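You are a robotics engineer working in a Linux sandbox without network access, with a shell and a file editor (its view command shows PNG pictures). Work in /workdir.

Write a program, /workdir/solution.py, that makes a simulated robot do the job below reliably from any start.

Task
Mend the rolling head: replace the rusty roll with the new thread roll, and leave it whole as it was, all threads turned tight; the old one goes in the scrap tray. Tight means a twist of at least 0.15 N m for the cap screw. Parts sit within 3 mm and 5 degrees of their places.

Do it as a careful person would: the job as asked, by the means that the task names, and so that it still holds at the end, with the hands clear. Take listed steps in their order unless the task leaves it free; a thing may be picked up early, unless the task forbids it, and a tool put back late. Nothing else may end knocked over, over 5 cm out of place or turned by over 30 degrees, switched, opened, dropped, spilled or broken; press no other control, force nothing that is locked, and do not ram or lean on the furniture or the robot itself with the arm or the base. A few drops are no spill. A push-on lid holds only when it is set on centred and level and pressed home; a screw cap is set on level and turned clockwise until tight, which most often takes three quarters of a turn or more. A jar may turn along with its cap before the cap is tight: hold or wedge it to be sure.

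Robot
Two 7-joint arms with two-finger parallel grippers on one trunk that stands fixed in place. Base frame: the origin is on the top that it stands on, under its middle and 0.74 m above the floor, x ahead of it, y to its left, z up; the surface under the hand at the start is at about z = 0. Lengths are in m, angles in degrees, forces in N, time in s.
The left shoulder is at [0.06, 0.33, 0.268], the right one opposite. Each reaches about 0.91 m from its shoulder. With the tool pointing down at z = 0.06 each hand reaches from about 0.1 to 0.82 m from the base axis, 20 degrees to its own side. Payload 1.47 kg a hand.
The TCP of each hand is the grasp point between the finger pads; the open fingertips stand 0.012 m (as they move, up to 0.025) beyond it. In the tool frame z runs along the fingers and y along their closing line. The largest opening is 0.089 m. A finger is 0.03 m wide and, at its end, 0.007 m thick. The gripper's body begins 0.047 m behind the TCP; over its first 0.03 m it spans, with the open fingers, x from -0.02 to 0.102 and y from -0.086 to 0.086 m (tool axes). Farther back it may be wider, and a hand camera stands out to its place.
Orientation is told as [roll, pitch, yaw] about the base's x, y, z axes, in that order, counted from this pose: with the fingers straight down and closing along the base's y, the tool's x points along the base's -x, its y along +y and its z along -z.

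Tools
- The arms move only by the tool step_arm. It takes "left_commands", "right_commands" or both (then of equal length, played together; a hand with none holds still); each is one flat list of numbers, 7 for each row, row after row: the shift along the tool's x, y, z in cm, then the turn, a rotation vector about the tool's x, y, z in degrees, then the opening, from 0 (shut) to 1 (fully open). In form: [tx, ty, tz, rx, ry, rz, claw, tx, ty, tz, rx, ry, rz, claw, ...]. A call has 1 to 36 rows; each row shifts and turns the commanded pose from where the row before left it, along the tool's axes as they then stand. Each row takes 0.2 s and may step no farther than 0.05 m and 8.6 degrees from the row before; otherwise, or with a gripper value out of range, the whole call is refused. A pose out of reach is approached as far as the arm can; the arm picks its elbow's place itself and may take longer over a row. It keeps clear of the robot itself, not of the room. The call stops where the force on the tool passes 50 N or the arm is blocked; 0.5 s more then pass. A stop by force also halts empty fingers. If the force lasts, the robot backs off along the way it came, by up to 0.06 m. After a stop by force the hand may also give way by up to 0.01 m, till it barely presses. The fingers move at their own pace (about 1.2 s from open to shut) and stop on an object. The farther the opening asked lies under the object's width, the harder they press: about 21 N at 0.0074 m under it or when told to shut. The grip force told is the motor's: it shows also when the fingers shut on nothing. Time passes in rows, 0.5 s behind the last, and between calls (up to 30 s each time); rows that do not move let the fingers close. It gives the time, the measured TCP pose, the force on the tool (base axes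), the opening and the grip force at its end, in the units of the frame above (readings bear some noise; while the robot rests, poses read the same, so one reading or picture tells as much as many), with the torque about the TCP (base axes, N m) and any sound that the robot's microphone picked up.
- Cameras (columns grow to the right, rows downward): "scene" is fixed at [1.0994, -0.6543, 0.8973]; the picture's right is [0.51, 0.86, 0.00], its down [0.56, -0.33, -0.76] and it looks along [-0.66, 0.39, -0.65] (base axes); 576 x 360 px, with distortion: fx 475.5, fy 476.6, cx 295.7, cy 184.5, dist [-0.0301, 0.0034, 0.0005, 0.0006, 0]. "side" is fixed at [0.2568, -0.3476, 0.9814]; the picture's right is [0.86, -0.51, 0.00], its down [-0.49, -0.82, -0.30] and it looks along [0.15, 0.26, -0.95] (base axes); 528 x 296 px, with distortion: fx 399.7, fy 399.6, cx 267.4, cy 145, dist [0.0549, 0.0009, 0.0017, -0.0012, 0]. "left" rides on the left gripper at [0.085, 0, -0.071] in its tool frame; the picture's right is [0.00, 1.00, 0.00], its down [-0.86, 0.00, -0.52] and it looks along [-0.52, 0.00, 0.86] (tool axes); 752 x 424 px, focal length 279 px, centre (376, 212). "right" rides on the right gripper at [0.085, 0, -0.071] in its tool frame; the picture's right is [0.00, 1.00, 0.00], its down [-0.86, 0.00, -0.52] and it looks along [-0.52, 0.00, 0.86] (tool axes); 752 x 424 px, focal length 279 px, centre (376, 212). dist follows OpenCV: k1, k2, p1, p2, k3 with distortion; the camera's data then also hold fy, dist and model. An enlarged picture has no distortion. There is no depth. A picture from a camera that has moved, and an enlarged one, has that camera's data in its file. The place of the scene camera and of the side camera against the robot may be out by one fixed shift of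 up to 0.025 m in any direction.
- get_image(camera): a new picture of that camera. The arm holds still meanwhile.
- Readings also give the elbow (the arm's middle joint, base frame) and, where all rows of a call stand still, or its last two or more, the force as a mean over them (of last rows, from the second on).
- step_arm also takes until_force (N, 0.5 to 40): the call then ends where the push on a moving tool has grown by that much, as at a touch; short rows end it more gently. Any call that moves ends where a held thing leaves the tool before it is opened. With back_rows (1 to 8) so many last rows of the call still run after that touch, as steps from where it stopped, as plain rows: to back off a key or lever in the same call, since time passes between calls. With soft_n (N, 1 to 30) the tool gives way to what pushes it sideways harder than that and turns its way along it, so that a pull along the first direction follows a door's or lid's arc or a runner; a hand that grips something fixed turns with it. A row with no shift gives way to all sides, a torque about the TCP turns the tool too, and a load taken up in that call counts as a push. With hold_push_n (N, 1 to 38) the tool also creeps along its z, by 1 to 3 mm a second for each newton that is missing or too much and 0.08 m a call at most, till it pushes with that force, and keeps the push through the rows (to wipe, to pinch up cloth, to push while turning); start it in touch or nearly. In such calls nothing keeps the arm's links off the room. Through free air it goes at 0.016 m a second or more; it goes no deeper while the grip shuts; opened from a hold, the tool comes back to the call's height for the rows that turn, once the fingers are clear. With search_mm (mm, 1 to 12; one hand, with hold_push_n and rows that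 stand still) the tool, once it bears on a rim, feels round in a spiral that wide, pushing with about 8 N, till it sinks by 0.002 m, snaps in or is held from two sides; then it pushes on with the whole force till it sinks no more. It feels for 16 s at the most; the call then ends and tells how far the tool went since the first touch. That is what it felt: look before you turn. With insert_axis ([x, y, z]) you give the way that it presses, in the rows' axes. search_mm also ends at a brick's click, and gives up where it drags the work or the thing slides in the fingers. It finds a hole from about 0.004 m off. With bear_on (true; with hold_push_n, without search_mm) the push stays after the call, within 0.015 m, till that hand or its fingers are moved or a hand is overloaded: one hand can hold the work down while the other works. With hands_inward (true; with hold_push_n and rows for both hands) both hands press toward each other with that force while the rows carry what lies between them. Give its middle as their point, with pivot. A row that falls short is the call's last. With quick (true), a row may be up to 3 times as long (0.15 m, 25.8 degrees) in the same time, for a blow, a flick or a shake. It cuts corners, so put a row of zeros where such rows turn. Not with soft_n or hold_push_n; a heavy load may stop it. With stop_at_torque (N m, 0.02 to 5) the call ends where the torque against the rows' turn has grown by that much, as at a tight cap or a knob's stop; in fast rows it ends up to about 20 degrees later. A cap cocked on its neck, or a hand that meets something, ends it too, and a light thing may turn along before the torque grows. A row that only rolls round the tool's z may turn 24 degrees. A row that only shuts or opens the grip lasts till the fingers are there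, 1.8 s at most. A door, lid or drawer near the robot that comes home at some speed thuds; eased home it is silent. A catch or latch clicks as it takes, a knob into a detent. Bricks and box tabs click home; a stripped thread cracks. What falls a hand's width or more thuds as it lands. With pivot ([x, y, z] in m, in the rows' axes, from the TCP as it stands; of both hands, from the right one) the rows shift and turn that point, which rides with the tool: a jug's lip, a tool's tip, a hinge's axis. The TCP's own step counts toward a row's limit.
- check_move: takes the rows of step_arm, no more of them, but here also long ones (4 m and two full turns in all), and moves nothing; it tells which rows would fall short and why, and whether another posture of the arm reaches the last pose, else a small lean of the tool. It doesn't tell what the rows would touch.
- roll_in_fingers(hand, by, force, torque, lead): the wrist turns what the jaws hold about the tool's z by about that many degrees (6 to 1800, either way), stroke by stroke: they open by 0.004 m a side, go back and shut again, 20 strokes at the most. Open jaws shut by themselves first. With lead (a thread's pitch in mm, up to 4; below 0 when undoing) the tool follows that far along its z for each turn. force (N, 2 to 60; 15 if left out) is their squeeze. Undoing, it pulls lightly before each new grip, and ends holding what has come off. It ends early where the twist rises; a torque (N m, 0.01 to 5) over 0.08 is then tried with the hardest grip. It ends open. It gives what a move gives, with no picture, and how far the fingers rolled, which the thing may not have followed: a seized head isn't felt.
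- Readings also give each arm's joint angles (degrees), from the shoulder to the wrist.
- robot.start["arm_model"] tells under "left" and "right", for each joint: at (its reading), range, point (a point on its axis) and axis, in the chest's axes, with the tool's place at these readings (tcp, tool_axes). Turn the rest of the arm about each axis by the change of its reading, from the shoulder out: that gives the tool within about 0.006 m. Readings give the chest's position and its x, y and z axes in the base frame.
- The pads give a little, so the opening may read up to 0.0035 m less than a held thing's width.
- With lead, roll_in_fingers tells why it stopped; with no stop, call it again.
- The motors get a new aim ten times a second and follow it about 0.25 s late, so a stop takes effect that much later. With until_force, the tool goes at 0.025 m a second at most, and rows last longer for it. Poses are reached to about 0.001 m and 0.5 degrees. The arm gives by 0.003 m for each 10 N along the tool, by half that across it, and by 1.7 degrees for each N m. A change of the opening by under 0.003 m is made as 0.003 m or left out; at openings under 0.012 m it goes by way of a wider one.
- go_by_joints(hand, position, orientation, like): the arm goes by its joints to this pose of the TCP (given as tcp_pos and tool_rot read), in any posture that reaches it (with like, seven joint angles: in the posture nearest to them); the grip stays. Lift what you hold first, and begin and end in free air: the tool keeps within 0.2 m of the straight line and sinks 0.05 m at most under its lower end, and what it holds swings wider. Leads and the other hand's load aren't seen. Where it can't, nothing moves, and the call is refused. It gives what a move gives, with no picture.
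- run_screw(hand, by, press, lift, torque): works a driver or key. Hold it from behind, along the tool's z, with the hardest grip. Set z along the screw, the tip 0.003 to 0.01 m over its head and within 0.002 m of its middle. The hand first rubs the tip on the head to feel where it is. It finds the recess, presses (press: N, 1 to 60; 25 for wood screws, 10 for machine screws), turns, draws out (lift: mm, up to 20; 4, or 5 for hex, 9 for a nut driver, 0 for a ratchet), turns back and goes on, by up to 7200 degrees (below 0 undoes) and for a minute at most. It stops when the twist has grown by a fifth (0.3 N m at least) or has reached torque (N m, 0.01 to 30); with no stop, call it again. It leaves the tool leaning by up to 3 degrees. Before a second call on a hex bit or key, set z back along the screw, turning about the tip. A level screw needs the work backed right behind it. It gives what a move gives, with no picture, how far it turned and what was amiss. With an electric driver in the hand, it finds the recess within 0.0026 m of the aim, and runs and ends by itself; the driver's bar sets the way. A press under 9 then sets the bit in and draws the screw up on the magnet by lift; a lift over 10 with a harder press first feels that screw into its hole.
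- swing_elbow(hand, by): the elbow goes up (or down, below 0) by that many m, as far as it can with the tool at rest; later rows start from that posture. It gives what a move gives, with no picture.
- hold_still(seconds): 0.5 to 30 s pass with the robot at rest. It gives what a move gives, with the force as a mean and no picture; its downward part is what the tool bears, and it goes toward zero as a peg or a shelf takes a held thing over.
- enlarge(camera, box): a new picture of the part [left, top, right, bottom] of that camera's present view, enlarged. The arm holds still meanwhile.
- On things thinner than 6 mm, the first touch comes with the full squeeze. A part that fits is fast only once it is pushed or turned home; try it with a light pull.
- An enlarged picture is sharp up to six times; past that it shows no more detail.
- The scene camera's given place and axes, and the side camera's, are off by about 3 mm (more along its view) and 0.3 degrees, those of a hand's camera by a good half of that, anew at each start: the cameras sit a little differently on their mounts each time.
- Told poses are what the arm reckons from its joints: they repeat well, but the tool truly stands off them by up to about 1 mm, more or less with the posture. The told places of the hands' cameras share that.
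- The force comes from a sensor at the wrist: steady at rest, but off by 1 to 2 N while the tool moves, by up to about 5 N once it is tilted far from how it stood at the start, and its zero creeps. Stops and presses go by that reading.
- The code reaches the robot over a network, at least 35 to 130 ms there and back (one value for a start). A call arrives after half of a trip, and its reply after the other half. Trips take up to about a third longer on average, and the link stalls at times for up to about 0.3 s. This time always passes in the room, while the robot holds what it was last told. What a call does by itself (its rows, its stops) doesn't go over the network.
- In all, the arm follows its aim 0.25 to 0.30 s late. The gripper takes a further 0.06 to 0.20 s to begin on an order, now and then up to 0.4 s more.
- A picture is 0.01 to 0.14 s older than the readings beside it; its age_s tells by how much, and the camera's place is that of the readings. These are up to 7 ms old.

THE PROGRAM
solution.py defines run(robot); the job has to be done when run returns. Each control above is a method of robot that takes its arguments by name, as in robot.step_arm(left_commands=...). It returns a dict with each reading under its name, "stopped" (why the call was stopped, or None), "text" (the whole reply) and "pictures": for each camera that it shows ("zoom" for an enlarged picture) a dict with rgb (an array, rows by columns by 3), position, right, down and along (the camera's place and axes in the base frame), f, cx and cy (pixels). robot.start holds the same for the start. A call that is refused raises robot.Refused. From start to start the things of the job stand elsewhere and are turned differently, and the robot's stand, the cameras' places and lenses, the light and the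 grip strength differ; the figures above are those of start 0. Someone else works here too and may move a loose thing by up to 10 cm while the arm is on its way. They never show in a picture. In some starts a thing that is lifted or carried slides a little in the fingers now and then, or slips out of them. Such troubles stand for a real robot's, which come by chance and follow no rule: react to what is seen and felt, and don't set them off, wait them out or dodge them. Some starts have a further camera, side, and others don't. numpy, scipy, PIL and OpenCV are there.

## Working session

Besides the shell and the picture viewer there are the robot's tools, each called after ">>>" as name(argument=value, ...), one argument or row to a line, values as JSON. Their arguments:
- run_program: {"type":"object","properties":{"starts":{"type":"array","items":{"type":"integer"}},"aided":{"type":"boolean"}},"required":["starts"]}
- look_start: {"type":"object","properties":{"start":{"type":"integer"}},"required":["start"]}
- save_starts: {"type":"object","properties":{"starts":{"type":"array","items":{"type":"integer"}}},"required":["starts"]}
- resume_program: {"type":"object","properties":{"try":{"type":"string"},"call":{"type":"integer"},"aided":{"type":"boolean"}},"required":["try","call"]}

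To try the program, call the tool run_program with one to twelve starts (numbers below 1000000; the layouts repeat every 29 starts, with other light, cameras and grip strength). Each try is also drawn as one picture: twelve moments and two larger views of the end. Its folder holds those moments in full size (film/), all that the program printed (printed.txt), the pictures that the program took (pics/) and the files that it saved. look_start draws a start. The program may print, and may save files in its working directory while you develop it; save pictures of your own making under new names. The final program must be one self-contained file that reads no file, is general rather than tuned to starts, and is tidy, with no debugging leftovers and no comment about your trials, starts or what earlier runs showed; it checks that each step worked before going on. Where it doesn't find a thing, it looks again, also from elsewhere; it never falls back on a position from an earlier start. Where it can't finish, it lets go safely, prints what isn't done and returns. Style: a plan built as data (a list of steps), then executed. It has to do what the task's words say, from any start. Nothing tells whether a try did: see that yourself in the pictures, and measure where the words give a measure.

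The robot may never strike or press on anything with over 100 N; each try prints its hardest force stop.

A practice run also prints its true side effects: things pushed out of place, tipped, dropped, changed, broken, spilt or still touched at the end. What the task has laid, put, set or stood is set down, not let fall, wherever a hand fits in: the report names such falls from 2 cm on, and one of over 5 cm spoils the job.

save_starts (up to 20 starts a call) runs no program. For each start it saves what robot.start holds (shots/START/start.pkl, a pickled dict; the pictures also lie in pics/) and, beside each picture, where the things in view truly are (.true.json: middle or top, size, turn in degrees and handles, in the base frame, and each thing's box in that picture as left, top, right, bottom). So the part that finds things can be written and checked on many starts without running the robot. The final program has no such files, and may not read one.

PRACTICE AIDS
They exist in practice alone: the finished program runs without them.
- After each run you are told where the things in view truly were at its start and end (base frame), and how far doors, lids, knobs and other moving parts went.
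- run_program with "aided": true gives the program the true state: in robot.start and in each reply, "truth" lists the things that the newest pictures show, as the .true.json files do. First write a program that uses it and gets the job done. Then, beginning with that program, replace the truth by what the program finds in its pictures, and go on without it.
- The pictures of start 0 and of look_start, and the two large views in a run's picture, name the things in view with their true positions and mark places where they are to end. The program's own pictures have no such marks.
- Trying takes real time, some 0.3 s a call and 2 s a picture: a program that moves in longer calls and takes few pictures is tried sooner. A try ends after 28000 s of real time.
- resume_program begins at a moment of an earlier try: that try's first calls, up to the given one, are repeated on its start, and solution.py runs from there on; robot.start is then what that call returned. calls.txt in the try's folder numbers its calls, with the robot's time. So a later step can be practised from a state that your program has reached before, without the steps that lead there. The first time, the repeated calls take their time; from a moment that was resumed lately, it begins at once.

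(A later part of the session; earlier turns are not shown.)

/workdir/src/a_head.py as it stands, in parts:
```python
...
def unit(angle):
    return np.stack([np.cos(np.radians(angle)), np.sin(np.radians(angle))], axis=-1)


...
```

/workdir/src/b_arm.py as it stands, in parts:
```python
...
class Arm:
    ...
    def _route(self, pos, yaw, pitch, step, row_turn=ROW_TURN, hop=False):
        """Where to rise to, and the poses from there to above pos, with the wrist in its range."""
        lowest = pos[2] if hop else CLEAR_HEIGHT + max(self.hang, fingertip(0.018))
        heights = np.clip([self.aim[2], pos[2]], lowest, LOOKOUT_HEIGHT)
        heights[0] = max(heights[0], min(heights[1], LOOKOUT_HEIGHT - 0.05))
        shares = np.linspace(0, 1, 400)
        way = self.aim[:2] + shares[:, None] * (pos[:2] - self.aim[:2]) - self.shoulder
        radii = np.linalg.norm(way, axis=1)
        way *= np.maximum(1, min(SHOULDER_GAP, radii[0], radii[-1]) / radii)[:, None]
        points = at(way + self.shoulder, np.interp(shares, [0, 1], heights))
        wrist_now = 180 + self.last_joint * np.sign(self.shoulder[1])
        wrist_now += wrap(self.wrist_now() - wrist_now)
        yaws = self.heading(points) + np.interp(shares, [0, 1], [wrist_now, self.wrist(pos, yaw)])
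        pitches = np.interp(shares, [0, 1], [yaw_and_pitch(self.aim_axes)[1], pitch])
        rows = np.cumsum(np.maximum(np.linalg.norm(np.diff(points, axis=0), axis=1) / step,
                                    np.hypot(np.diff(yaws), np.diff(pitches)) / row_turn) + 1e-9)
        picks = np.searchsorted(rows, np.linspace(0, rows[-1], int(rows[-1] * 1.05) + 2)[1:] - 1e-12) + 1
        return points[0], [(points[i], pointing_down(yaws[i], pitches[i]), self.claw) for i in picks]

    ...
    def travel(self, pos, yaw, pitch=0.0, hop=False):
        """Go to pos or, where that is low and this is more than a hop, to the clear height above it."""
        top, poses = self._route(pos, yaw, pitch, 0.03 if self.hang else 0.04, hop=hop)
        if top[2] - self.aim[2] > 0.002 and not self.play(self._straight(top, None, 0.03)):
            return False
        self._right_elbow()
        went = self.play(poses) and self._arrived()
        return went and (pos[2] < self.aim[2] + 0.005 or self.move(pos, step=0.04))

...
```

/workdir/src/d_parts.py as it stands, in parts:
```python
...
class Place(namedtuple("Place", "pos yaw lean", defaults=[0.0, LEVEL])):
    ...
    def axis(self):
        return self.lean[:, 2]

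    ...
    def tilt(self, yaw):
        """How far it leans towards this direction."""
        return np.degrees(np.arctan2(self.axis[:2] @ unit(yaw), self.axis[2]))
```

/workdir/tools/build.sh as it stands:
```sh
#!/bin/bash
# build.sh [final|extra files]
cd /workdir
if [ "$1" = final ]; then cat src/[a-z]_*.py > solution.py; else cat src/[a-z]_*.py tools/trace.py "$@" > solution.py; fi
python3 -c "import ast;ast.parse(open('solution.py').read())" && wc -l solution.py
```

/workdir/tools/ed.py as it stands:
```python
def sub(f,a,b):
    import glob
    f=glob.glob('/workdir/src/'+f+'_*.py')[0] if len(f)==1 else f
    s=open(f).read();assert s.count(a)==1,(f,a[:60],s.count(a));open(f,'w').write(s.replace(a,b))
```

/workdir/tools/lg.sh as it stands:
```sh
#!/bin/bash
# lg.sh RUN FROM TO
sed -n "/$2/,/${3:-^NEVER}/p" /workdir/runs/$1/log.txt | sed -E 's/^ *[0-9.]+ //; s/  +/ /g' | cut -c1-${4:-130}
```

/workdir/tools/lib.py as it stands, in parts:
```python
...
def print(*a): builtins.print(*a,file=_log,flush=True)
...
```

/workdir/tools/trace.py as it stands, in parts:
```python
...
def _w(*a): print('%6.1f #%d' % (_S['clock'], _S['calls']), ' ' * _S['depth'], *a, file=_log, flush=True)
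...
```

>>> run_program(
  starts=[87,89,91,95,96,101,108,88],
  aided=true,
)

```text
start 87: the program crashed; ended at 28 s after 17 calls; force stops 0; side effects: none; picture: runs/026_start87/film.png
truly, at the start (base frame, m): thread roll middle [0.233, -0.257, 0.013], turned 141.0 degrees; bronze thrust washer middle [0.367, -0.199, 0.073], turned -45.0 degrees; thread roll middle [0.419, -0.185, 0.057], turned -45.0 degrees; bronze thrust washer middle [0.419, -0.185, 0.073], turned -45.0 degrees; thread roll middle [0.381, -0.147, 0.057], turned -45.0 degrees; bronze thrust washer middle [0.381, -0.147, 0.073], turned -45.0 degrees; front plate middle [0.383, -0.182, 0.089], turned -45.0 degrees; cap screw middle [0.367, -0.199, 0.082], turned -45.0 degrees; cap screw middle [0.419, -0.185, 0.082], turned -45.0 degrees; cap screw middle [0.381, -0.147, 0.082], turned -45.0 degrees; rusty roll middle [0.367, -0.199, 0.057], turned -45.0 degrees; scrap tray top [0.226, -0.005, 0.004], turned -47.0 degrees; tee handled hex key middle [0.555, -0.301, 0.058], turned -45.0 degrees; leaflet middle [0.615, -0.003, 0.133], turned -54.0 degrees; scrap tray middle [0.226, -0.005, 0.015], turned -47.0 degrees
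truly, at the end (base frame, m): thread roll middle [0.233, -0.257, 0.013], turned 141.0 degrees; bronze thrust washer middle [0.367, -0.199, 0.073], turned -45.0 degrees; thread roll middle [0.419, -0.185, 0.057], turned -45.0 degrees; thread roll middle [0.381, -0.147, 0.057], turned -45.0 degrees; bronze thrust washer middle [0.381, -0.147, 0.073], turned -45.0 degrees; front plate middle [0.383, -0.182, 0.089], turned -45.0 degrees; cap screw middle [0.367, -0.199, 0.082], turned -45.0 degrees; cap screw middle [0.419, -0.185, 0.082], turned -45.0 degrees; cap screw middle [0.381, -0.147, 0.082], turned -45.0 degrees; rusty roll middle [0.367, -0.199, 0.057], turned -45.0 degrees; scrap tray top [0.226, -0.005, 0.004], turned -47.0 degrees
                          ~~~~~~^^^^^^^^^
  File "solution.py", line 1559, in survey
    views += self.look_over_table(out, inward)
             ~~~~~~~~~~~~~~~~~~~~^^^^^^^^^^^^^
  File "solution.py", line 1008, in look_over_table
    views += self.look_around(at(arm.shoulder + out * unit(way), LOOKOUT_HEIGHT))
             ~~~~~~~~~~~~~~~~^^^^^^^^^^^^^^^^^^^^^^^^^^^^^^^^^^^^^^^^^^^^^^^^^^^^
  File "solution.py", line 994, in look_around
    self.go(pos, arm.heading(pos) + wrist)
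    ~~~~~~~^^^^^^^^^^^^^^^^^^^^^^^^^^^^^^^
  File "solution.py", line 980, in go
    if not (self.arm.travel(*pose, hop=hop) or self.is_lost() or self.arm.travel(*pose, hop=hop)):
            ~~~~~~~~~~~~~~~^^^^^^^^^^^^^^^^
  File "solution.py", line 247, in travel
    went = self.play(poses) and self._arrived()
           ~~~~~~~~~^^^^^^^
  File "solution.py", line 137, in play
    reply = self.robot.step_arm(**self._rows(batch), **options)
  File "solution.py", line 1847, in call
    rep = getattr(s._r, name)(**k)
           ~~~~~~~~~~~~^^
Refused: row 1 steps farther than a row can; nothing moved

During handling of the above exception, another exception occurred:

Traceback (most recent call last):
  File "solution.py", line 1932, in run
    try: _run(_Robot(robot))
         ~~~~^^^^^^^^^^^^^^^
  File "solution.py", line 1821, in run
    job.leave_safely()
    ~~~~~~~~~~~~~~~~^^
  File "solution.py", line 1792, in leave_safely
    self.arm.park()
    ~~~~~~~~~~~~~^^
  File "solution.py", line 260, in park
    self.travel(pos, 180.0)
    ~~~~~~~~~~~^^^^^^^^^^^^
  File "solution.py", line 247, in travel
    went = self.play(poses) and self._arrived()
           ~~~~~~~~~^^^^^^^
  File "solution.py", line 137, in play
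    reply = self.robot.step_arm(**self._rows(batch), **options)
  File "solution.py", line 1847, in call
    rep = getattr(s._r, name)(**k)
Refused: row 1 steps farther than a row can; nothing moved

start 89: the program crashed; ended at 30 s after 17 calls; force stops 0; side effects: none; picture: runs/026_start89/film.png
truly, at the start (base frame, m): thread roll middle [0.217, 0.326, 0.013], turned -120.0 degrees; bronze thrust washer middle [0.296, 0.128, 0.073], turned -135.0 degrees; thread roll middle [0.31, 0.076, 0.057], turned -135.0 degrees; bronze thrust washer middle [0.31, 0.076, 0.073], turned -135.0 degrees; thread roll middle [0.348, 0.114, 0.057], turned -135.0 degrees; bronze thrust washer middle [0.348, 0.114, 0.073], turned -135.0 degrees; front plate middle [0.313, 0.111, 0.089], turned -135.0 degrees; cap screw middle [0.296, 0.128, 0.082], turned -135.0 degrees; cap screw middle [0.31, 0.076, 0.082], turned -135.0 degrees; cap screw middle [0.348, 0.114, 0.082], turned -135.0 degrees; rusty roll middle [0.296, 0.128, 0.057], turned -135.0 degrees; scrap tray top [0.443, 0.287, 0.004], turned -162.0 degrees; leaflet middle [0.574, 0.0, 0.133], turned -135.0 degrees; scrap tray middle [0.443, 0.287, 0.015], turned -162.0 degrees; tee handled hex key middle [0.194, -0.06, 0.058], turned -135.0 degrees
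truly, at the end (base frame, m): thread roll middle [0.217, 0.326, 0.013], turned -120.0 degrees; bronze thrust washer middle [0.296, 0.128, 0.073], turned -135.0 degrees; thread roll middle [0.31, 0.076, 0.057], turned -135.0 degrees; bronze thrust washer middle [0.31, 0.076, 0.073], turned -135.0 degrees; thread roll middle [0.348, 0.114, 0.057], turned -135.0 degrees; bronze thrust washer middle [0.348, 0.114, 0.073], turned -135.0 degrees; front plate middle [0.313, 0.111, 0.089], turned -135.0 degrees; cap screw middle [0.296, 0.128, 0.082], turned -135.0 degrees; cap screw middle [0.31, 0.076, 0.082], turned -135.0 degrees; cap screw middle [0.348, 0.114, 0.082], turned -135.0 degrees; rusty roll middle [0.296, 0.128, 0.057], turned -135.0 degrees; scrap tray top [0.443, 0.287, 0.004], turned -162.0 degrees
                          ~~~~~~^^^^^^^^^
  File "solution.py", line 1559, in survey
    views += self.look_over_table(out, inward)
             ~~~~~~~~~~~~~~~~~~~~^^^^^^^^^^^^^
  File "solution.py", line 1008, in look_over_table
    views += self.look_around(at(arm.shoulder + out * unit(way), LOOKOUT_HEIGHT))
             ~~~~~~~~~~~~~~~~^^^^^^^^^^^^^^^^^^^^^^^^^^^^^^^^^^^^^^^^^^^^^^^^^^^^
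  File "solution.py", line 994, in look_around
    self.go(pos, arm.heading(pos) + wrist)
    ~~~~~~~^^^^^^^^^^^^^^^^^^^^^^^^^^^^^^^
  File "solution.py", line 980, in go
    if not (self.arm.travel(*pose, hop=hop) or self.is_lost() or self.arm.travel(*pose, hop=hop)):
            ~~~~~~~~~~~~~~~^^^^^^^^^^^^^^^^
  File "solution.py", line 247, in travel
    went = self.play(poses) and self._arrived()
           ~~~~~~~~~^^^^^^^
  File "solution.py", line 137, in play
    reply = self.robot.step_arm(**self._rows(batch), **options)
  File "solution.py", line 1847, in call
    rep = getattr(s._r, name)(**k)
           ~~~~~~~~~~~~^^
Refused: row 1 steps farther than a row can; nothing moved

During handling of the above exception, another exception occurred:

Traceback (most recent call last):
  File "solution.py", line 1932, in run
    try: _run(_Robot(robot))
         ~~~~^^^^^^^^^^^^^^^
  File "solution.py", line 1821, in run
    job.leave_safely()
    ~~~~~~~~~~~~~~~~^^
  File "solution.py", line 1792, in leave_safely
    self.arm.park()
    ~~~~~~~~~~~~~^^
  File "solution.py", line 260, in park
    self.travel(pos, 180.0)
    ~~~~~~~~~~~^^^^^^^^^^^^
  File "solution.py", line 247, in travel
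    went = self.play(poses) and self._arrived()
           ~~~~~~~~~^^^^^^^
  File "solution.py", line 137, in play
    reply = self.robot.step_arm(**self._rows(batch), **options)
  File "solution.py", line 1847, in call
    rep = getattr(s._r, name)(**k)
Refused: row 1 steps farther than a row can; nothing moved

start 91: the program crashed; ended at 25 s after 16 calls; force stops 0; side effects: none; picture: runs/026_start91/film.png
truly, at the start (base frame, m): thread roll middle [0.326, 0.192, 0.013], turned 141.0 degrees; thread roll middle [0.239, 0.005, 0.057], turned -135.0 degrees; thread roll middle [0.277, 0.043, 0.057], turned -135.0 degrees; bronze thrust washer middle [0.277, 0.043, 0.073], turned -135.0 degrees; front plate middle [0.242, 0.041, 0.089], turned -135.0 degrees; cap screw middle [0.226, 0.057, 0.082], turned -135.0 degrees; cap screw middle [0.239, 0.005, 0.082], turned -135.0 degrees; cap screw middle [0.277, 0.043, 0.082], turned -135.0 degrees; rusty roll middle [0.226, 0.057, 0.057], turned -135.0 degrees; scrap tray top [0.466, 0.162, 0.004], turned -135.0 degrees; scrap tray middle [0.466, 0.162, 0.015], turned -135.0 degrees; leaflet middle [0.481, -0.07, 0.133], turned -136.0 degrees; tee handled hex key middle [0.124, -0.131, 0.058], turned -135.0 degrees
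truly, at the end (base frame, m): thread roll middle [0.326, 0.192, 0.013], turned 141.0 degrees; bronze thrust washer middle [0.226, 0.057, 0.073], turned -135.0 degrees; thread roll middle [0.239, 0.005, 0.057], turned -135.0 degrees; bronze thrust washer middle [0.239, 0.005, 0.073], turned -135.0 degrees; thread roll middle [0.277, 0.043, 0.057], turned -135.0 degrees; bronze thrust washer middle [0.277, 0.043, 0.073], turned -135.0 degrees; front plate middle [0.242, 0.041, 0.089], turned -135.0 degrees; cap screw middle [0.226, 0.057, 0.082], turned -135.0 degrees; cap screw middle [0.239, 0.005, 0.082], turned -135.0 degrees; cap screw middle [0.277, 0.043, 0.082], turned -135.0 degrees; rusty roll middle [0.226, 0.057, 0.057], turned -135.0 degrees; scrap tray top [0.466, 0.162, 0.004], turned -135.0 degrees
                          ~~~~~~^^^^^^^^^
  File "solution.py", line 1559, in survey
    views += self.look_over_table(out, inward)
             ~~~~~~~~~~~~~~~~~~~~^^^^^^^^^^^^^
  File "solution.py", line 1008, in look_over_table
    views += self.look_around(at(arm.shoulder + out * unit(way), LOOKOUT_HEIGHT))
             ~~~~~~~~~~~~~~~~^^^^^^^^^^^^^^^^^^^^^^^^^^^^^^^^^^^^^^^^^^^^^^^^^^^^
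  File "solution.py", line 994, in look_around
    self.go(pos, arm.heading(pos) + wrist)
    ~~~~~~~^^^^^^^^^^^^^^^^^^^^^^^^^^^^^^^
  File "solution.py", line 980, in go
    if not (self.arm.travel(*pose, hop=hop) or self.is_lost() or self.arm.travel(*pose, hop=hop)):
            ~~~~~~~~~~~~~~~^^^^^^^^^^^^^^^^
  File "solution.py", line 247, in travel
    went = self.play(poses) and self._arrived()
           ~~~~~~~~~^^^^^^^
  File "solution.py", line 137, in play
    reply = self.robot.step_arm(**self._rows(batch), **options)
  File "solution.py", line 1847, in call
    rep = getattr(s._r, name)(**k)
           ~~~~~~~~~~~~^^
Refused: row 1 steps farther than a row can; nothing moved

During handling of the above exception, another exception occurred:

Traceback (most recent call last):
  File "solution.py", line 1932, in run
    try: _run(_Robot(robot))
         ~~~~^^^^^^^^^^^^^^^
  File "solution.py", line 1821, in run
    job.leave_safely()
    ~~~~~~~~~~~~~~~~^^
  File "solution.py", line 1792, in leave_safely
    self.arm.park()
    ~~~~~~~~~~~~~^^
  File "solution.py", line 260, in park
    self.travel(pos, 180.0)
    ~~~~~~~~~~~^^^^^^^^^^^^
  File "solution.py", line 247, in travel
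    went = self.play(poses) and self._arrived()
           ~~~~~~~~~^^^^^^^
  File "solution.py", line 137, in play
    reply = self.robot.step_arm(**self._rows(batch), **options)
  File "solution.py", line 1847, in call
    rep = getattr(s._r, name)(**k)
Refused: row 1 steps farther than a row can; nothing moved

start 95: the program crashed; ended at 28 s after 16 calls; force stops 0; side effects: none; picture: runs/026_start95/film.png
truly, at the start (base frame, m): thread roll middle [0.362, 0.318, 0.013], turned -173.0 degrees; bronze thrust washer middle [0.296, 0.199, 0.073], turned -135.0 degrees; thread roll middle [0.31, 0.147, 0.057], turned -135.0 degrees; bronze thrust washer middle [0.31, 0.147, 0.073], turned -135.0 degrees; thread roll middle [0.348, 0.185, 0.057], turned -135.0 degrees; bronze thrust washer middle [0.348, 0.185, 0.073], turned -135.0 degrees; front plate middle [0.313, 0.182, 0.089], turned -135.0 degrees; cap screw middle [0.296, 0.199, 0.082], turned -135.0 degrees; cap screw middle [0.31, 0.147, 0.082], turned -135.0 degrees; cap screw middle [0.348, 0.185, 0.082], turned -135.0 degrees; rusty roll middle [0.296, 0.199, 0.057], turned -135.0 degrees; scrap tray top [0.55, 0.279, 0.004], turned -155.0 degrees; leaflet middle [0.411, -0.091, 0.133], turned -151.0 degrees; tee handled hex key middle [0.194, 0.011, 0.058], turned -135.0 degrees; scrap tray middle [0.55, 0.279, 0.015], turned -155.0 degrees
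truly, at the end (base frame, m): thread roll middle [0.362, 0.318, 0.013], turned -173.0 degrees; bronze thrust washer middle [0.296, 0.199, 0.073], turned -135.0 degrees; thread roll middle [0.31, 0.147, 0.057], turned -135.0 degrees; bronze thrust washer middle [0.31, 0.147, 0.073], turned -135.0 degrees; thread roll middle [0.348, 0.185, 0.057], turned -135.0 degrees; bronze thrust washer middle [0.348, 0.185, 0.073], turned -135.0 degrees; front plate middle [0.313, 0.182, 0.089], turned -135.0 degrees; cap screw middle [0.296, 0.199, 0.082], turned -135.0 degrees; cap screw middle [0.31, 0.147, 0.082], turned -135.0 degrees; cap screw middle [0.348, 0.185, 0.082], turned -135.0 degrees; rusty roll middle [0.296, 0.199, 0.057], turned -135.0 degrees; scrap tray top [0.55, 0.279, 0.004], turned -155.0 degrees
                          ~~~~~~^^^^^^^^^
  File "solution.py", line 1559, in survey
    views += self.look_over_table(out, inward)
             ~~~~~~~~~~~~~~~~~~~~^^^^^^^^^^^^^
  File "solution.py", line 1008, in look_over_table
    views += self.look_around(at(arm.shoulder + out * unit(way), LOOKOUT_HEIGHT))
             ~~~~~~~~~~~~~~~~^^^^^^^^^^^^^^^^^^^^^^^^^^^^^^^^^^^^^^^^^^^^^^^^^^^^
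  File "solution.py", line 994, in look_around
    self.go(pos, arm.heading(pos) + wrist)
    ~~~~~~~^^^^^^^^^^^^^^^^^^^^^^^^^^^^^^^
  File "solution.py", line 980, in go
    if not (self.arm.travel(*pose, hop=hop) or self.is_lost() or self.arm.travel(*pose, hop=hop)):
            ~~~~~~~~~~~~~~~^^^^^^^^^^^^^^^^
  File "solution.py", line 247, in travel
    went = self.play(poses) and self._arrived()
           ~~~~~~~~~^^^^^^^
  File "solution.py", line 137, in play
    reply = self.robot.step_arm(**self._rows(batch), **options)
  File "solution.py", line 1847, in call
    rep = getattr(s._r, name)(**k)
           ~~~~~~~~~~~~^^
Refused: row 1 steps farther than a row can; nothing moved

During handling of the above exception, another exception occurred:

Traceback (most recent call last):
  File "solution.py", line 1932, in run
    try: _run(_Robot(robot))
         ~~~~^^^^^^^^^^^^^^^
  File "solution.py", line 1821, in run
    job.leave_safely()
    ~~~~~~~~~~~~~~~~^^
  File "solution.py", line 1792, in leave_safely
    self.arm.park()
    ~~~~~~~~~~~~~^^
  File "solution.py", line 260, in park
    self.travel(pos, 180.0)
    ~~~~~~~~~~~^^^^^^^^^^^^
  File "solution.py", line 247, in travel
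    went = self.play(poses) and self._arrived()
           ~~~~~~~~~^^^^^^^
  File "solution.py", line 137, in play
    reply = self.robot.step_arm(**self._rows(batch), **options)
  File "solution.py", line 1847, in call
    rep = getattr(s._r, name)(**k)
Refused: row 1 steps farther than a row can; nothing moved

start 96: the program crashed; ended at 26 s after 15 calls; force stops 0; side effects: none; picture: runs/026_start96/film.png
truly, at the start (base frame, m): thread roll middle [0.036, -0.128, 0.013], turned -88.0 degrees; thread roll middle [0.216, -0.177, 0.057], turned -90.0 degrees; bronze thrust washer middle [0.216, -0.177, 0.073], turned -90.0 degrees; thread roll middle [0.216, -0.123, 0.057], turned -90.0 degrees; bronze thrust washer middle [0.216, -0.123, 0.073], turned -90.0 degrees; front plate middle [0.192, -0.15, 0.089], turned -90.0 degrees; cap screw middle [0.169, -0.15, 0.082], turned -90.0 degrees; cap screw middle [0.216, -0.177, 0.082], turned -90.0 degrees; cap screw middle [0.216, -0.123, 0.082], turned -90.0 degrees; rusty roll middle [0.169, -0.15, 0.057], turned -90.0 degrees; scrap tray top [0.169, 0.093, 0.004], turned -58.0 degrees; tee handled hex key middle [0.23, -0.355, 0.058], turned -90.0 degrees; leaflet middle [0.508, -0.096, 0.133], turned -92.0 degrees; scrap tray middle [0.169, 0.093, 0.015], turned -58.0 degrees
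truly, at the end (base frame, m): thread roll middle [0.036, -0.128, 0.013], turned -88.0 degrees; thread roll middle [0.216, -0.177, 0.057], turned -90.0 degrees; thread roll middle [0.216, -0.123, 0.057], turned -90.0 degrees; bronze thrust washer middle [0.216, -0.123, 0.073], turned -90.0 degrees; front plate middle [0.192, -0.15, 0.089], turned -90.0 degrees; cap screw middle [0.169, -0.15, 0.082], turned -90.0 degrees; cap screw middle [0.216, -0.177, 0.082], turned -90.0 degrees; cap screw middle [0.216, -0.123, 0.082], turned -90.0 degrees; rusty roll middle [0.169, -0.15, 0.057], turned -90.0 degrees; scrap tray top [0.169, 0.093, 0.004], turned -58.0 degrees
                          ~~~~~~^^^^^^^^^
  File "solution.py", line 1559, in survey
    views += self.look_over_table(out, inward)
             ~~~~~~~~~~~~~~~~~~~~^^^^^^^^^^^^^
  File "solution.py", line 1008, in look_over_table
    views += self.look_around(at(arm.shoulder + out * unit(way), LOOKOUT_HEIGHT))
             ~~~~~~~~~~~~~~~~^^^^^^^^^^^^^^^^^^^^^^^^^^^^^^^^^^^^^^^^^^^^^^^^^^^^
  File "solution.py", line 994, in look_around
    self.go(pos, arm.heading(pos) + wrist)
    ~~~~~~~^^^^^^^^^^^^^^^^^^^^^^^^^^^^^^^
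  File "solution.py", line 980, in go
    if not (self.arm.travel(*pose, hop=hop) or self.is_lost() or self.arm.travel(*pose, hop=hop)):
            ~~~~~~~~~~~~~~~^^^^^^^^^^^^^^^^
  File "solution.py", line 247, in travel
    went = self.play(poses) and self._arrived()
           ~~~~~~~~~^^^^^^^
  File "solution.py", line 137, in play
    reply = self.robot.step_arm(**self._rows(batch), **options)
  File "solution.py", line 1847, in call
    rep = getattr(s._r, name)(**k)
           ~~~~~~~~~~~~^^
Refused: row 1 steps farther than a row can; nothing moved

During handling of the above exception, another exception occurred:

Traceback (most recent call last):
  File "solution.py", line 1932, in run
    try: _run(_Robot(robot))
         ~~~~^^^^^^^^^^^^^^^
  File "solution.py", line 1821, in run
    job.leave_safely()
    ~~~~~~~~~~~~~~~~^^
  File "solution.py", line 1792, in leave_safely
    self.arm.park()
    ~~~~~~~~~~~~~^^
  File "solution.py", line 260, in park
    self.travel(pos, 180.0)
    ~~~~~~~~~~~^^^^^^^^^^^^
  File "solution.py", line 247, in travel
    went = self.play(poses) and self._arrived()
           ~~~~~~~~~^^^^^^^
  File "solution.py", line 137, in play
    reply = self.robot.step_arm(**self._rows(batch), **options)
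  File "solution.py", line 1847, in call
    rep = getattr(s._r, name)(**k)
Refused: row 1 steps farther than a row can; nothing moved

start 101: the program crashed; ended at 27 s after 17 calls; force stops 0; side effects: none; picture: runs/026_start101/film.png
truly, at the start (base frame, m): thread roll middle [0.148, -0.211, 0.013], turned -78.0 degrees; bronze thrust washer middle [0.296, -0.128, 0.073], turned -45.0 degrees; thread roll middle [0.348, -0.114, 0.057], turned -45.0 degrees; bronze thrust washer middle [0.348, -0.114, 0.073], turned -45.0 degrees; thread roll middle [0.31, -0.076, 0.057], turned -45.0 degrees; front plate middle [0.313, -0.112, 0.089], turned -45.0 degrees; cap screw middle [0.296, -0.128, 0.082], turned -45.0 degrees; cap screw middle [0.348, -0.114, 0.082], turned -45.0 degrees; cap screw middle [0.31, -0.076, 0.082], turned -45.0 degrees; rusty roll middle [0.296, -0.128, 0.057], turned -45.0 degrees; scrap tray top [0.155, 0.111, 0.004], turned -66.0 degrees; leaflet middle [0.563, -0.02, 0.133], turned -59.0 degrees; tee handled hex key middle [0.484, -0.23, 0.058], turned -45.0 degrees
truly, at the end (base frame, m): thread roll middle [0.148, -0.211, 0.013], turned -78.0 degrees; bronze thrust washer middle [0.296, -0.128, 0.073], turned -45.0 degrees; thread roll middle [0.348, -0.114, 0.057], turned -45.0 degrees; bronze thrust washer middle [0.348, -0.114, 0.073], turned -45.0 degrees; thread roll middle [0.31, -0.076, 0.057], turned -45.0 degrees; bronze thrust washer middle [0.31, -0.076, 0.073], turned -45.0 degrees; front plate middle [0.313, -0.112, 0.089], turned -45.0 degrees; cap screw middle [0.296, -0.128, 0.082], turned -45.0 degrees; cap screw middle [0.348, -0.114, 0.082], turned -45.0 degrees; cap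 screw middle [0.31, -0.076, 0.082], turned -45.0 degrees; rusty roll middle [0.296, -0.128, 0.057], turned -45.0 degrees; scrap tray top [0.155, 0.111, 0.004], turned -66.0 degrees
                          ~~~~~~^^^^^^^^^
  File "solution.py", line 1559, in survey
    views += self.look_over_table(out, inward)
             ~~~~~~~~~~~~~~~~~~~~^^^^^^^^^^^^^
  File "solution.py", line 1008, in look_over_table
    views += self.look_around(at(arm.shoulder + out * unit(way), LOOKOUT_HEIGHT))
             ~~~~~~~~~~~~~~~~^^^^^^^^^^^^^^^^^^^^^^^^^^^^^^^^^^^^^^^^^^^^^^^^^^^^
  File "solution.py", line 994, in look_around
    self.go(pos, arm.heading(pos) + wrist)
    ~~~~~~~^^^^^^^^^^^^^^^^^^^^^^^^^^^^^^^
  File "solution.py", line 980, in go
    if not (self.arm.travel(*pose, hop=hop) or self.is_lost() or self.arm.travel(*pose, hop=hop)):
            ~~~~~~~~~~~~~~~^^^^^^^^^^^^^^^^
  File "solution.py", line 247, in travel
    went = self.play(poses) and self._arrived()
           ~~~~~~~~~^^^^^^^
  File "solution.py", line 137, in play
    reply = self.robot.step_arm(**self._rows(batch), **options)
  File "solution.py", line 1847, in call
    rep = getattr(s._r, name)(**k)
           ~~~~~~~~~~~~^^
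Refused: row 1 steps farther than a row can; nothing moved

During handling of the above exception, another exception occurred:

Traceback (most recent call last):
  File "solution.py", line 1932, in run
    try: _run(_Robot(robot))
         ~~~~^^^^^^^^^^^^^^^
  File "solution.py", line 1821, in run
    job.leave_safely()
    ~~~~~~~~~~~~~~~~^^
  File "solution.py", line 1792, in leave_safely
    self.arm.park()
    ~~~~~~~~~~~~~^^
  File "solution.py", line 260, in park
    self.travel(pos, 180.0)
    ~~~~~~~~~~~^^^^^^^^^^^^
  File "solution.py", line 247, in travel
    went = self.play(poses) and self._arrived()
           ~~~~~~~~~^^^^^^^
  File "solution.py", line 137, in play
    reply = self.robot.step_arm(**self._rows(batch), **options)
  File "solution.py", line 1847, in call
    rep = getattr(s._r, name)(**k)
Refused: row 1 steps farther than a row can; nothing moved

start 108: the program crashed; ended at 28 s after 17 calls; force stops 0; side effects: none; picture: runs/026_start108/film.png
truly, at the start (base frame, m): thread roll middle [0.484, -0.202, 0.013], turned 44.0 degrees; bronze thrust washer middle [0.332, -0.234, 0.073], turned -45.0 degrees; thread roll middle [0.383, -0.22, 0.057], turned -45.0 degrees; bronze thrust washer middle [0.383, -0.22, 0.073], turned -45.0 degrees; thread roll middle [0.346, -0.182, 0.057], turned -45.0 degrees; bronze thrust washer middle [0.346, -0.182, 0.073], turned -45.0 degrees; front plate middle [0.348, -0.218, 0.089], turned -45.0 degrees; cap screw middle [0.332, -0.234, 0.082], turned -45.0 degrees; cap screw middle [0.383, -0.22, 0.082], turned -45.0 degrees; cap screw middle [0.346, -0.182, 0.082], turned -45.0 degrees; rusty roll middle [0.332, -0.234, 0.057], turned -45.0 degrees; scrap tray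 top [0.205, -0.085, 0.004], turned 79.0 degrees; tee handled hex key middle [0.52, -0.336, 0.058], turned -45.0 degrees; leaflet middle [0.593, -0.026, 0.133], turned -45.0 degrees
truly, at the end (base frame, m): thread roll middle [0.484, -0.202, 0.013], turned 44.0 degrees; bronze thrust washer middle [0.332, -0.234, 0.073], turned -45.0 degrees; thread roll middle [0.383, -0.22, 0.057], turned -45.0 degrees; bronze thrust washer middle [0.383, -0.22, 0.073], turned -45.0 degrees; thread roll middle [0.346, -0.182, 0.057], turned -45.0 degrees; bronze thrust washer middle [0.346, -0.182, 0.073], turned -45.0 degrees; front plate middle [0.348, -0.218, 0.089], turned -45.0 degrees; cap screw middle [0.332, -0.234, 0.082], turned -45.0 degrees; cap screw middle [0.383, -0.22, 0.082], turned -45.0 degrees; cap screw middle [0.346, -0.182, 0.082], turned -45.0 degrees; rusty roll middle [0.332, -0.234, 0.057], turned -45.0 degrees; scrap tray top [0.205, -0.085, 0.004], turned 79.0 degrees
                          ~~~~~~^^^^^^^^^
  File "solution.py", line 1559, in survey
    views += self.look_over_table(out, inward)
             ~~~~~~~~~~~~~~~~~~~~^^^^^^^^^^^^^
  File "solution.py", line 1008, in look_over_table
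    views += self.look_around(at(arm.shoulder + out * unit(way), LOOKOUT_HEIGHT))
             ~~~~~~~~~~~~~~~~^^^^^^^^^^^^^^^^^^^^^^^^^^^^^^^^^^^^^^^^^^^^^^^^^^^^
  File "solution.py", line 994, in look_around
    self.go(pos, arm.heading(pos) + wrist)
    ~~~~~~~^^^^^^^^^^^^^^^^^^^^^^^^^^^^^^^
  File "solution.py", line 980, in go
    if not (self.arm.travel(*pose, hop=hop) or self.is_lost() or self.arm.travel(*pose, hop=hop)):
            ~~~~~~~~~~~~~~~^^^^^^^^^^^^^^^^
  File "solution.py", line 247, in travel
    went = self.play(poses) and self._arrived()
           ~~~~~~~~~^^^^^^^
  File "solution.py", line 137, in play
    reply = self.robot.step_arm(**self._rows(batch), **options)
  File "solution.py", line 1847, in call
    rep = getattr(s._r, name)(**k)
           ~~~~~~~~~~~~^^
Refused: row 1 steps farther than a row can; nothing moved

During handling of the above exception, another exception occurred:

Traceback (most recent call last):
  File "solution.py", line 1932, in run
    try: _run(_Robot(robot))
         ~~~~^^^^^^^^^^^^^^^
  File "solution.py", line 1821, in run
    job.leave_safely()
    ~~~~~~~~~~~~~~~~^^
  File "solution.py", line 1792, in leave_safely
    self.arm.park()
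    ~~~~~~~~~~~~~^^
  File "solution.py", line 260, in park
    self.travel(pos, 180.0)
    ~~~~~~~~~~~^^^^^^^^^^^^
  File "solution.py", line 247, in travel
    went = self.play(poses) and self._arrived()
           ~~~~~~~~~^^^^^^^
  File "solution.py", line 137, in play
    reply = self.robot.step_arm(**self._rows(batch), **options)
  File "solution.py", line 1847, in call
    rep = getattr(s._r, name)(**k)
Refused: row 1 steps farther than a row can; nothing moved

start 88: the program crashed; ended at 25 s after 15 calls; force stops 0; side effects: none; picture: runs/026_start88/film.png
truly, at the start (base frame, m): thread roll middle [0.284, -0.291, 0.013], turned 11.0 degrees; bronze thrust washer middle [0.367, -0.199, 0.073], turned -45.0 degrees; thread roll middle [0.419, -0.185, 0.057], turned -45.0 degrees; bronze thrust washer middle [0.419, -0.185, 0.073], turned -45.0 degrees; thread roll middle [0.381, -0.147, 0.057], turned -45.0 degrees; bronze thrust washer middle [0.381, -0.147, 0.073], turned -45.0 degrees; front plate middle [0.383, -0.182, 0.089], turned -45.0 degrees; cap screw middle [0.367, -0.199, 0.082], turned -45.0 degrees; cap screw middle [0.419, -0.185, 0.082], turned -45.0 degrees; cap screw middle [0.381, -0.147, 0.082], turned -45.0 degrees; rusty roll middle [0.367, -0.199, 0.057], turned -45.0 degrees; scrap tray top [0.275, -0.078, 0.004], turned -145.0 degrees; leaflet middle [0.567, 0.018, 0.133], turned -47.0 degrees; tee handled hex key middle [0.555, -0.301, 0.058], turned -45.0 degrees; scrap tray middle [0.275, -0.078, 0.015], turned -145.0 degrees
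truly, at the end (base frame, m): thread roll middle [0.284, -0.291, 0.013], turned 11.0 degrees; bronze thrust washer middle [0.367, -0.199, 0.073], turned -45.0 degrees; thread roll middle [0.419, -0.185, 0.057], turned -45.0 degrees; thread roll middle [0.381, -0.147, 0.057], turned -45.0 degrees; bronze thrust washer middle [0.381, -0.147, 0.073], turned -45.0 degrees; front plate middle [0.383, -0.182, 0.089], turned -45.0 degrees; cap screw middle [0.367, -0.199, 0.082], turned -45.0 degrees; cap screw middle [0.419, -0.185, 0.082], turned -45.0 degrees; cap screw middle [0.381, -0.147, 0.082], turned -45.0 degrees; rusty roll middle [0.367, -0.199, 0.057], turned -45.0 degrees; scrap tray top [0.275, -0.078, 0.004], turned -145.0 degrees
                          ~~~~~~^^^^^^^^^
  File "solution.py", line 1559, in survey
    views += self.look_over_table(out, inward)
             ~~~~~~~~~~~~~~~~~~~~^^^^^^^^^^^^^
  File "solution.py", line 1008, in look_over_table
    views += self.look_around(at(arm.shoulder + out * unit(way), LOOKOUT_HEIGHT))
             ~~~~~~~~~~~~~~~~^^^^^^^^^^^^^^^^^^^^^^^^^^^^^^^^^^^^^^^^^^^^^^^^^^^^
  File "solution.py", line 994, in look_around
    self.go(pos, arm.heading(pos) + wrist)
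    ~~~~~~~^^^^^^^^^^^^^^^^^^^^^^^^^^^^^^^
  File "solution.py", line 980, in go
    if not (self.arm.travel(*pose, hop=hop) or self.is_lost() or self.arm.travel(*pose, hop=hop)):
            ~~~~~~~~~~~~~~~^^^^^^^^^^^^^^^^
  File "solution.py", line 247, in travel
    went = self.play(poses) and self._arrived()
           ~~~~~~~~~^^^^^^^
  File "solution.py", line 137, in play
    reply = self.robot.step_arm(**self._rows(batch), **options)
  File "solution.py", line 1847, in call
    rep = getattr(s._r, name)(**k)
           ~~~~~~~~~~~~^^
Refused: row 1 steps farther than a row can; nothing moved

During handling of the above exception, another exception occurred:

Traceback (most recent call last):
  File "solution.py", line 1932, in run
    try: _run(_Robot(robot))
         ~~~~^^^^^^^^^^^^^^^
  File "solution.py", line 1821, in run
    job.leave_safely()
    ~~~~~~~~~~~~~~~~^^
  File "solution.py", line 1792, in leave_safely
    self.arm.park()
    ~~~~~~~~~~~~~^^
  File "solution.py", line 260, in park
    self.travel(pos, 180.0)
    ~~~~~~~~~~~^^^^^^^^^^^^
  File "solution.py", line 247, in travel
    went = self.play(poses) and self._arrived()
           ~~~~~~~~~^^^^^^^
  File "solution.py", line 137, in play
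    reply = self.robot.step_arm(**self._rows(batch), **options)
  File "solution.py", line 1847, in call
    rep = getattr(s._r, name)(**k)
Refused: row 1 steps farther than a row can; nothing moved
```

```bash
cd /workdir && python3 - <<'E'
exec(open('tools/ed.py').read())
sub('b', "if top[2] - self.aim[2] > 0.002 and not", "if abs(top[2] - self.aim[2]) > 0.002 and not")
sub('b', '"""Where to rise to, and the poses', '"""The height to start from, and the poses')
E
cat >> tools/trace.py <<'E'
_run2 = run
def run(robot):
    import traceback
    try: _run2(robot)
    except Exception as e:
        _w(traceback.format_exc()); print('CRASH', repr(e)[:200], traceback.extract_tb(e.__traceback__)[-1][1:3])
E
tools/build.sh
```

```text
1939 solution.py
```

>>> run_program(
  starts=[87,89],
  aided=true,
)

```text
start 87: the program ran to its end; ended at 347 s after 121 calls; force stops 0; side effects: none; picture: runs/027_start87/film.png
truly, at the start (base frame, m): thread roll middle [0.233, -0.257, 0.013], turned 141.0 degrees; bronze thrust washer middle [0.367, -0.199, 0.073], turned -45.0 degrees; thread roll middle [0.419, -0.185, 0.057], turned -45.0 degrees; bronze thrust washer middle [0.419, -0.185, 0.073], turned -45.0 degrees; thread roll middle [0.381, -0.147, 0.057], turned -45.0 degrees; bronze thrust washer middle [0.381, -0.147, 0.073], turned -45.0 degrees; front plate middle [0.383, -0.182, 0.089], turned -45.0 degrees; cap screw middle [0.367, -0.199, 0.082], turned -45.0 degrees; cap screw middle [0.419, -0.185, 0.082], turned -45.0 degrees; cap screw middle [0.381, -0.147, 0.082], turned -45.0 degrees; rusty roll middle [0.367, -0.199, 0.057], turned -45.0 degrees; scrap tray top [0.226, -0.005, 0.004], turned -47.0 degrees; tee handled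 hex key middle [0.555, -0.301, 0.058], turned -45.0 degrees; leaflet middle [0.615, -0.003, 0.133], turned -54.0 degrees; scrap tray middle [0.226, -0.005, 0.015], turned -47.0 degrees
truly, at the end (base frame, m): thread roll middle [0.233, -0.257, 0.013], turned 141.0 degrees; bronze thrust washer middle [0.367, -0.199, 0.073], turned -45.0 degrees; thread roll middle [0.419, -0.185, 0.057], turned -45.0 degrees; thread roll middle [0.381, -0.147, 0.057], turned -45.0 degrees; bronze thrust washer middle [0.381, -0.147, 0.073], turned -45.0 degrees; front plate middle [0.383, -0.182, 0.089], turned -45.0 degrees; cap screw middle [0.367, -0.199, 0.089], turned 14.0 degrees; cap screw middle [0.419, -0.185, 0.089], turned 10.0 degrees; cap screw middle [0.381, -0.146, 0.089], turned 7.0 degrees; rusty roll middle [0.367, -0.199, 0.057], turned -45.0 degrees; scrap tray top [0.226, -0.005, 0.004], turned -47.0 degrees; tee handled hex key middle [0.555, -0.301, 0.058], turned -45.0 degrees; scrap tray middle [0.226, -0.005, 0.015], turned -47.0 degrees; leaflet middle [0.615, -0.003, 0.133], turned -54.0 degrees
CRASH ValueError('matmul: Input operand 1 has a mismatch in its core dimension 0, with gufunc signature (n?,k),(k,m?)->(n?,m?) (size 6 is different from 2)') (585, 'tilt')

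start 89: the program ran to its end; ended at 367 s after 124 calls; force stops 0; side effects: none; picture: runs/027_start89/film.png
truly, at the start (base frame, m): thread roll middle [0.217, 0.326, 0.013], turned -120.0 degrees; bronze thrust washer middle [0.296, 0.128, 0.073], turned -135.0 degrees; thread roll middle [0.31, 0.076, 0.057], turned -135.0 degrees; bronze thrust washer middle [0.31, 0.076, 0.073], turned -135.0 degrees; thread roll middle [0.348, 0.114, 0.057], turned -135.0 degrees; bronze thrust washer middle [0.348, 0.114, 0.073], turned -135.0 degrees; front plate middle [0.313, 0.111, 0.089], turned -135.0 degrees; cap screw middle [0.296, 0.128, 0.082], turned -135.0 degrees; cap screw middle [0.31, 0.076, 0.082], turned -135.0 degrees; cap screw middle [0.348, 0.114, 0.082], turned -135.0 degrees; rusty roll middle [0.296, 0.128, 0.057], turned -135.0 degrees; scrap tray top [0.443, 0.287, 0.004], turned -162.0 degrees; leaflet middle [0.574, 0.0, 0.133], turned -135.0 degrees; scrap tray middle [0.443, 0.287, 0.015], turned -162.0 degrees; tee handled hex key middle [0.194, -0.06, 0.058], turned -135.0 degrees
truly, at the end (base frame, m): thread roll middle [0.217, 0.326, 0.013], turned -120.0 degrees; bronze thrust washer middle [0.296, 0.128, 0.073], turned -135.0 degrees; thread roll middle [0.31, 0.076, 0.057], turned -135.0 degrees; bronze thrust washer middle [0.31, 0.076, 0.073], turned -135.0 degrees; thread roll middle [0.348, 0.114, 0.057], turned -135.0 degrees; bronze thrust washer middle [0.348, 0.114, 0.073], turned -135.0 degrees; front plate middle [0.313, 0.111, 0.089], turned -135.0 degrees; cap screw middle [0.296, 0.128, 0.089], turned -75.0 degrees; cap screw middle [0.31, 0.076, 0.089], turned -76.0 degrees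; cap screw middle [0.348, 0.114, 0.089], turned -90.0 degrees; rusty roll middle [0.296, 0.128, 0.057], turned -135.0 degrees; scrap tray top [0.443, 0.287, 0.004], turned -162.0 degrees; tee handled hex key middle [0.194, -0.06, 0.058], turned -135.0 degrees; scrap tray middle [0.443, 0.287, 0.015], turned -162.0 degrees; leaflet middle [0.574, 0.0, 0.133], turned -135.0 degrees
CRASH ValueError('matmul: Input operand 1 has a mismatch in its core dimension 0, with gufunc signature (n?,k),(k,m?)->(n?,m?) (size 6 is different from 2)') (585, 'tilt')
```

```bash
cd /workdir && python3 - <<'E'
exec(open('tools/ed.py').read())
sub('d', "self.axis[:2] @ unit(yaw), self.axis[2]", "unit(yaw) @ self.axis[:2], self.axis[2]")
E
ls runs/027_start87 runs/027_start89 | grep state; tools/lg.sh 027_start87 "== undo cap screw 1" "== undo cap screw 2" 110; tools/lg.sh 027_start89 "== undo cap screw 3" "== lift" 110
```

```text
state_121.txt
state_25.txt
state_34.txt
state_63.txt
state_92.txt
state_124.txt
state_24.txt
state_37.txt
state_66.txt
state_95.txt
#34 == undo cap screw 1
#34 > spin 0,1,0.0076
#38 feel [360.4 -205.4 111.5] miss [-0.3 0.2 0.3] dF [-0.2 -0.2 -0.1] gap 18.2 elb 0.00
#39 twist -0.019 dF [-0.1 -3.2 0.3] z 112.3 gap 11.6
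#40 twist -0.001 dF [-1.3 0.2 0.4] z 112.6 gap 11.2
#41 twist -0.003 dF [-0.9 2.2 3.4] z 113.1 gap 11.2
#42 twist -0.007 dF [-0.8 0. 3.1] z 113.4 gap 11.6
#43 twist -0.019 dF [-2. -0.1 1.2] z 112.0 gap 13.2
#44 twist 0.003 dF [ 0.4 -0.1 -0.1] z 112.3 gap 12.9
#45 twist -0.005 dF [ 1.8 -0.6 -0.2] z 112.3 gap 12.9
#46 twist -0.020 dF [ 1.1 0. -0.3] z 112.6 gap 12.9
#47 twist 0.008 dF [ 2. -0.4 -0.1] z 112.5 gap 12.9
#48 twist 0.006 dF [0.6 0. 0.2] z 112.7 gap 12.9
#49 twist -0.008 dF [0.7 2.5 0.3] z 112.3 gap 13.2
#50 twist 0.004 dF [-1.2 2.1 0.4] z 112.1 gap 13.2
#51 twist -0.005 dF [-0.3 -0.8 0. ] z 112.2 gap 12.9
#52 twist -0.024 dF [0.6 0.1 0.1] z 112.8 gap 12.9
#53 twist -0.025 dF [-0.3 -1. 0.2] z 112.2 gap 12.9
#54 twist -0.022 dF [-0.6 1.5 0.5] z 112.5 gap 12.9
#55 twist -0.007 dF [ 0.4 -0.1 0.1] z 112.8 gap 12.9
#56 twist -0.017 dF [-0.8 0. 0.2] z 112.3 gap 12.9
#57 press [370.1 -207.8 114.1] miss [-0.3 -0.2 0.1] dF [ 0. -0.1 -0.2] dM [ 0.02 0.01 -0.01]
#58 press [370.1 -207.8 112.1] miss [-0.4 -0.1 0.3] dF [0.2 0. 0.2] dM [ 0.03 0.03 -0.01]
#58 comes_free -> True 
#59 press [370.1 -207.8 111.7] miss [-0.5 -0.1 0.7] dF [0.1 0. 0.1] dM [ 0.02 0.02 -0.02]
#61 spin -> free 
#63 fit_rise -> 0.007986 q0.68 pic13
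#63 == undo cap screw 2
#95 == undo cap screw 3
#95 > spin 2,1,0.0076
#99 feel [357.2 116.5 111.5] miss [0.1 -0.3 0.6] dF [-0.4 -0.5 0.4] gap 17.7 elb -0.02
#100 twist -0.017 dF [-1. -2.8 0.8] z 112.5 gap 11.7
#101 twist 0.004 dF [ 0.5 -0.8 -0.1] z 112.9 gap 11.7
#102 twist -0.015 dF [-2.3 1.4 3.9] z 113.0 gap 11.7
#103 twist -0.016 dF [0.2 2.4 3.4] z 113.3 gap 11.7
#104 twist 0.011 dF [0.1 1. 1.2] z 112.3 gap 12.0
#105 twist -0.011 dF [-0.7 0.8 -0.1] z 112.1 gap 13.2
#106 twist -0.016 dF [1.2 2.4 3.4] z 114.6 gap 11.7
#107 twist 0.003 dF [-1.3 0.4 0.1] z 112.6 gap 13.2
#108 twist -0.008 dF [-0.6 2.7 1.8] z 112.9 gap 12.9
#109 twist -0.014 dF [-2.3 1.8 1.7] z 112.8 gap 12.9
#110 twist 0.007 dF [-1.4 1.5 0.9] z 113.2 gap 12.9
#111 twist -0.017 dF [-0.3 -4.2 -0.1] z 112.4 gap 12.9
#112 twist -0.020 dF [-1. -3.6 -0.5] z 112.6 gap 12.9
#113 twist -0.005 dF [-0.2 -3. 0. ] z 111.9 gap 12.9
#114 twist -0.004 dF [ 0.5 -4.1 -0.2] z 112.5 gap 13.2
#115 twist 0.001 dF [ 1.5 -1.8 -0.4] z 112.0 gap 12.9
#116 twist 0.006 dF [-0.3 1.2 -0.1] z 111.8 gap 12.9
#117 twist -0.002 dF [0.6 1.6 0. ] z 112.8 gap 12.9
#118 press [349.9 123.1 114.4] miss [0.1 0.2 -0.5] dF [ 0.1 -0.1 -0.2] dM [ 0.09 -0.03 0. ]
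#119 press [349.9 123.1 112.4] miss [0.4 0.2 0.5] dF [-0.5 -0.3 1.7] dM [ 0.12 0. -0.01]
#119 comes_free -> True 
#120 press [349.9 123.1 112.0] miss [0.4 0.2 0.9] dF [-0.5 -0.1 2.2] dM [ 0.1 -0.03 -0.01]
#122 spin -> free 
#124 fit_rise -> 0.007576 q0.88 pic15
#124 == lift the front plate off
```

```bash
cd /workdir && cat > /tmp/x.py <<'E'
E
sed -i 's/    except Trouble as e: _w(.TROUBLE., e); print(.trouble., e)/    except Trouble as e: _w("TROUBLE", e); print("trouble", e)\n    except Exception as e:\n        import traceback; _w(traceback.format_exc()); print("CRASH", repr(e)[:200], traceback.extract_tb(e.__traceback__)[-1][1:3])/' tools/resume.sh && cat tools/resume.sh && tools/resume.sh 027_start87 121 5; tail -3 runs/027_start87/calls.txt | cut -c1-200
```

```text
#!/bin/bash
# resume.sh RUN CALL FIRST_STEP [extra.py]: build a program that goes on from a saved state (extra.py may define _go(job))
cd /workdir
cat > /tmp/resume.py <<X
_STATE = '$(cat runs/$1/state_$2.txt)'
def _go(job):
    for name, action, *a in PLAN[$3:]: action(job, *a)
$(cat ${4:-/dev/null})
def run(robot):
    job = Job(_Robot(robot)); _load(job, _STATE); _S['calls'] = $2
    try: _go(job); print('done')
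    except Trouble as e: _w("TROUBLE", e); print("trouble", e)
    except Exception as e:
        import traceback; _w(traceback.format_exc()); print("CRASH", repr(e)[:200], traceback.extract_tb(e.__traceback__)[-1][1:3])
    finally: _w('END')
X
tools/build.sh /tmp/resume.py
1950 solution.py
119 346.1 s step_arm
120 347.0 s step_arm
121 347.1 s enlarge
```

>>> resume_program(
  try="027_start87",
  call=121,
  aided=true,
)

```text
start 87: the program ran to its end; ended at 1045 s after 344 calls; force stops 0; side effects: none; picture: runs/028_start87/film.png
truly, at the start (base frame, m): thread roll middle [0.233, -0.257, 0.013], turned 141.0 degrees; bronze thrust washer middle [0.367, -0.199, 0.073], turned -45.0 degrees; thread roll middle [0.419, -0.185, 0.057], turned -45.0 degrees; bronze thrust washer middle [0.419, -0.185, 0.073], turned -45.0 degrees; thread roll middle [0.381, -0.147, 0.057], turned -45.0 degrees; bronze thrust washer middle [0.381, -0.147, 0.073], turned -45.0 degrees; front plate middle [0.383, -0.182, 0.089], turned -45.0 degrees; cap screw middle [0.367, -0.199, 0.082], turned -45.0 degrees; cap screw middle [0.419, -0.185, 0.082], turned -45.0 degrees; cap screw middle [0.381, -0.147, 0.082], turned -45.0 degrees; rusty roll middle [0.367, -0.199, 0.057], turned -45.0 degrees; scrap tray top [0.226, -0.005, 0.004], turned -47.0 degrees; tee handled hex key middle [0.555, -0.301, 0.058], turned -45.0 degrees; leaflet middle [0.615, -0.003, 0.133], turned -54.0 degrees; scrap tray middle [0.226, -0.005, 0.015], turned -47.0 degrees
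truly, at the end (base frame, m): thread roll middle [0.367, -0.199, 0.057], turned 148.0 degrees; thread roll middle [0.419, -0.185, 0.057], turned -45.0 degrees; bronze thrust washer middle [0.419, -0.185, 0.073], turned -45.0 degrees; thread roll middle [0.381, -0.147, 0.057], turned -45.0 degrees; bronze thrust washer middle [0.381, -0.147, 0.073], turned -45.0 degrees; front plate middle [0.397, -0.179, 0.089], turned 75.0 degrees; cap screw middle [0.419, -0.185, 0.082], turned 110.0 degrees; cap screw middle [0.381, -0.147, 0.082], turned 108.0 degrees; cap screw middle [0.367, -0.199, 0.082], turned 102.0 degrees; rusty roll middle [0.226, -0.003, 0.017], turned -48.0 degrees; scrap tray top [0.226, -0.005, 0.004], turned -47.0 degrees
done
```

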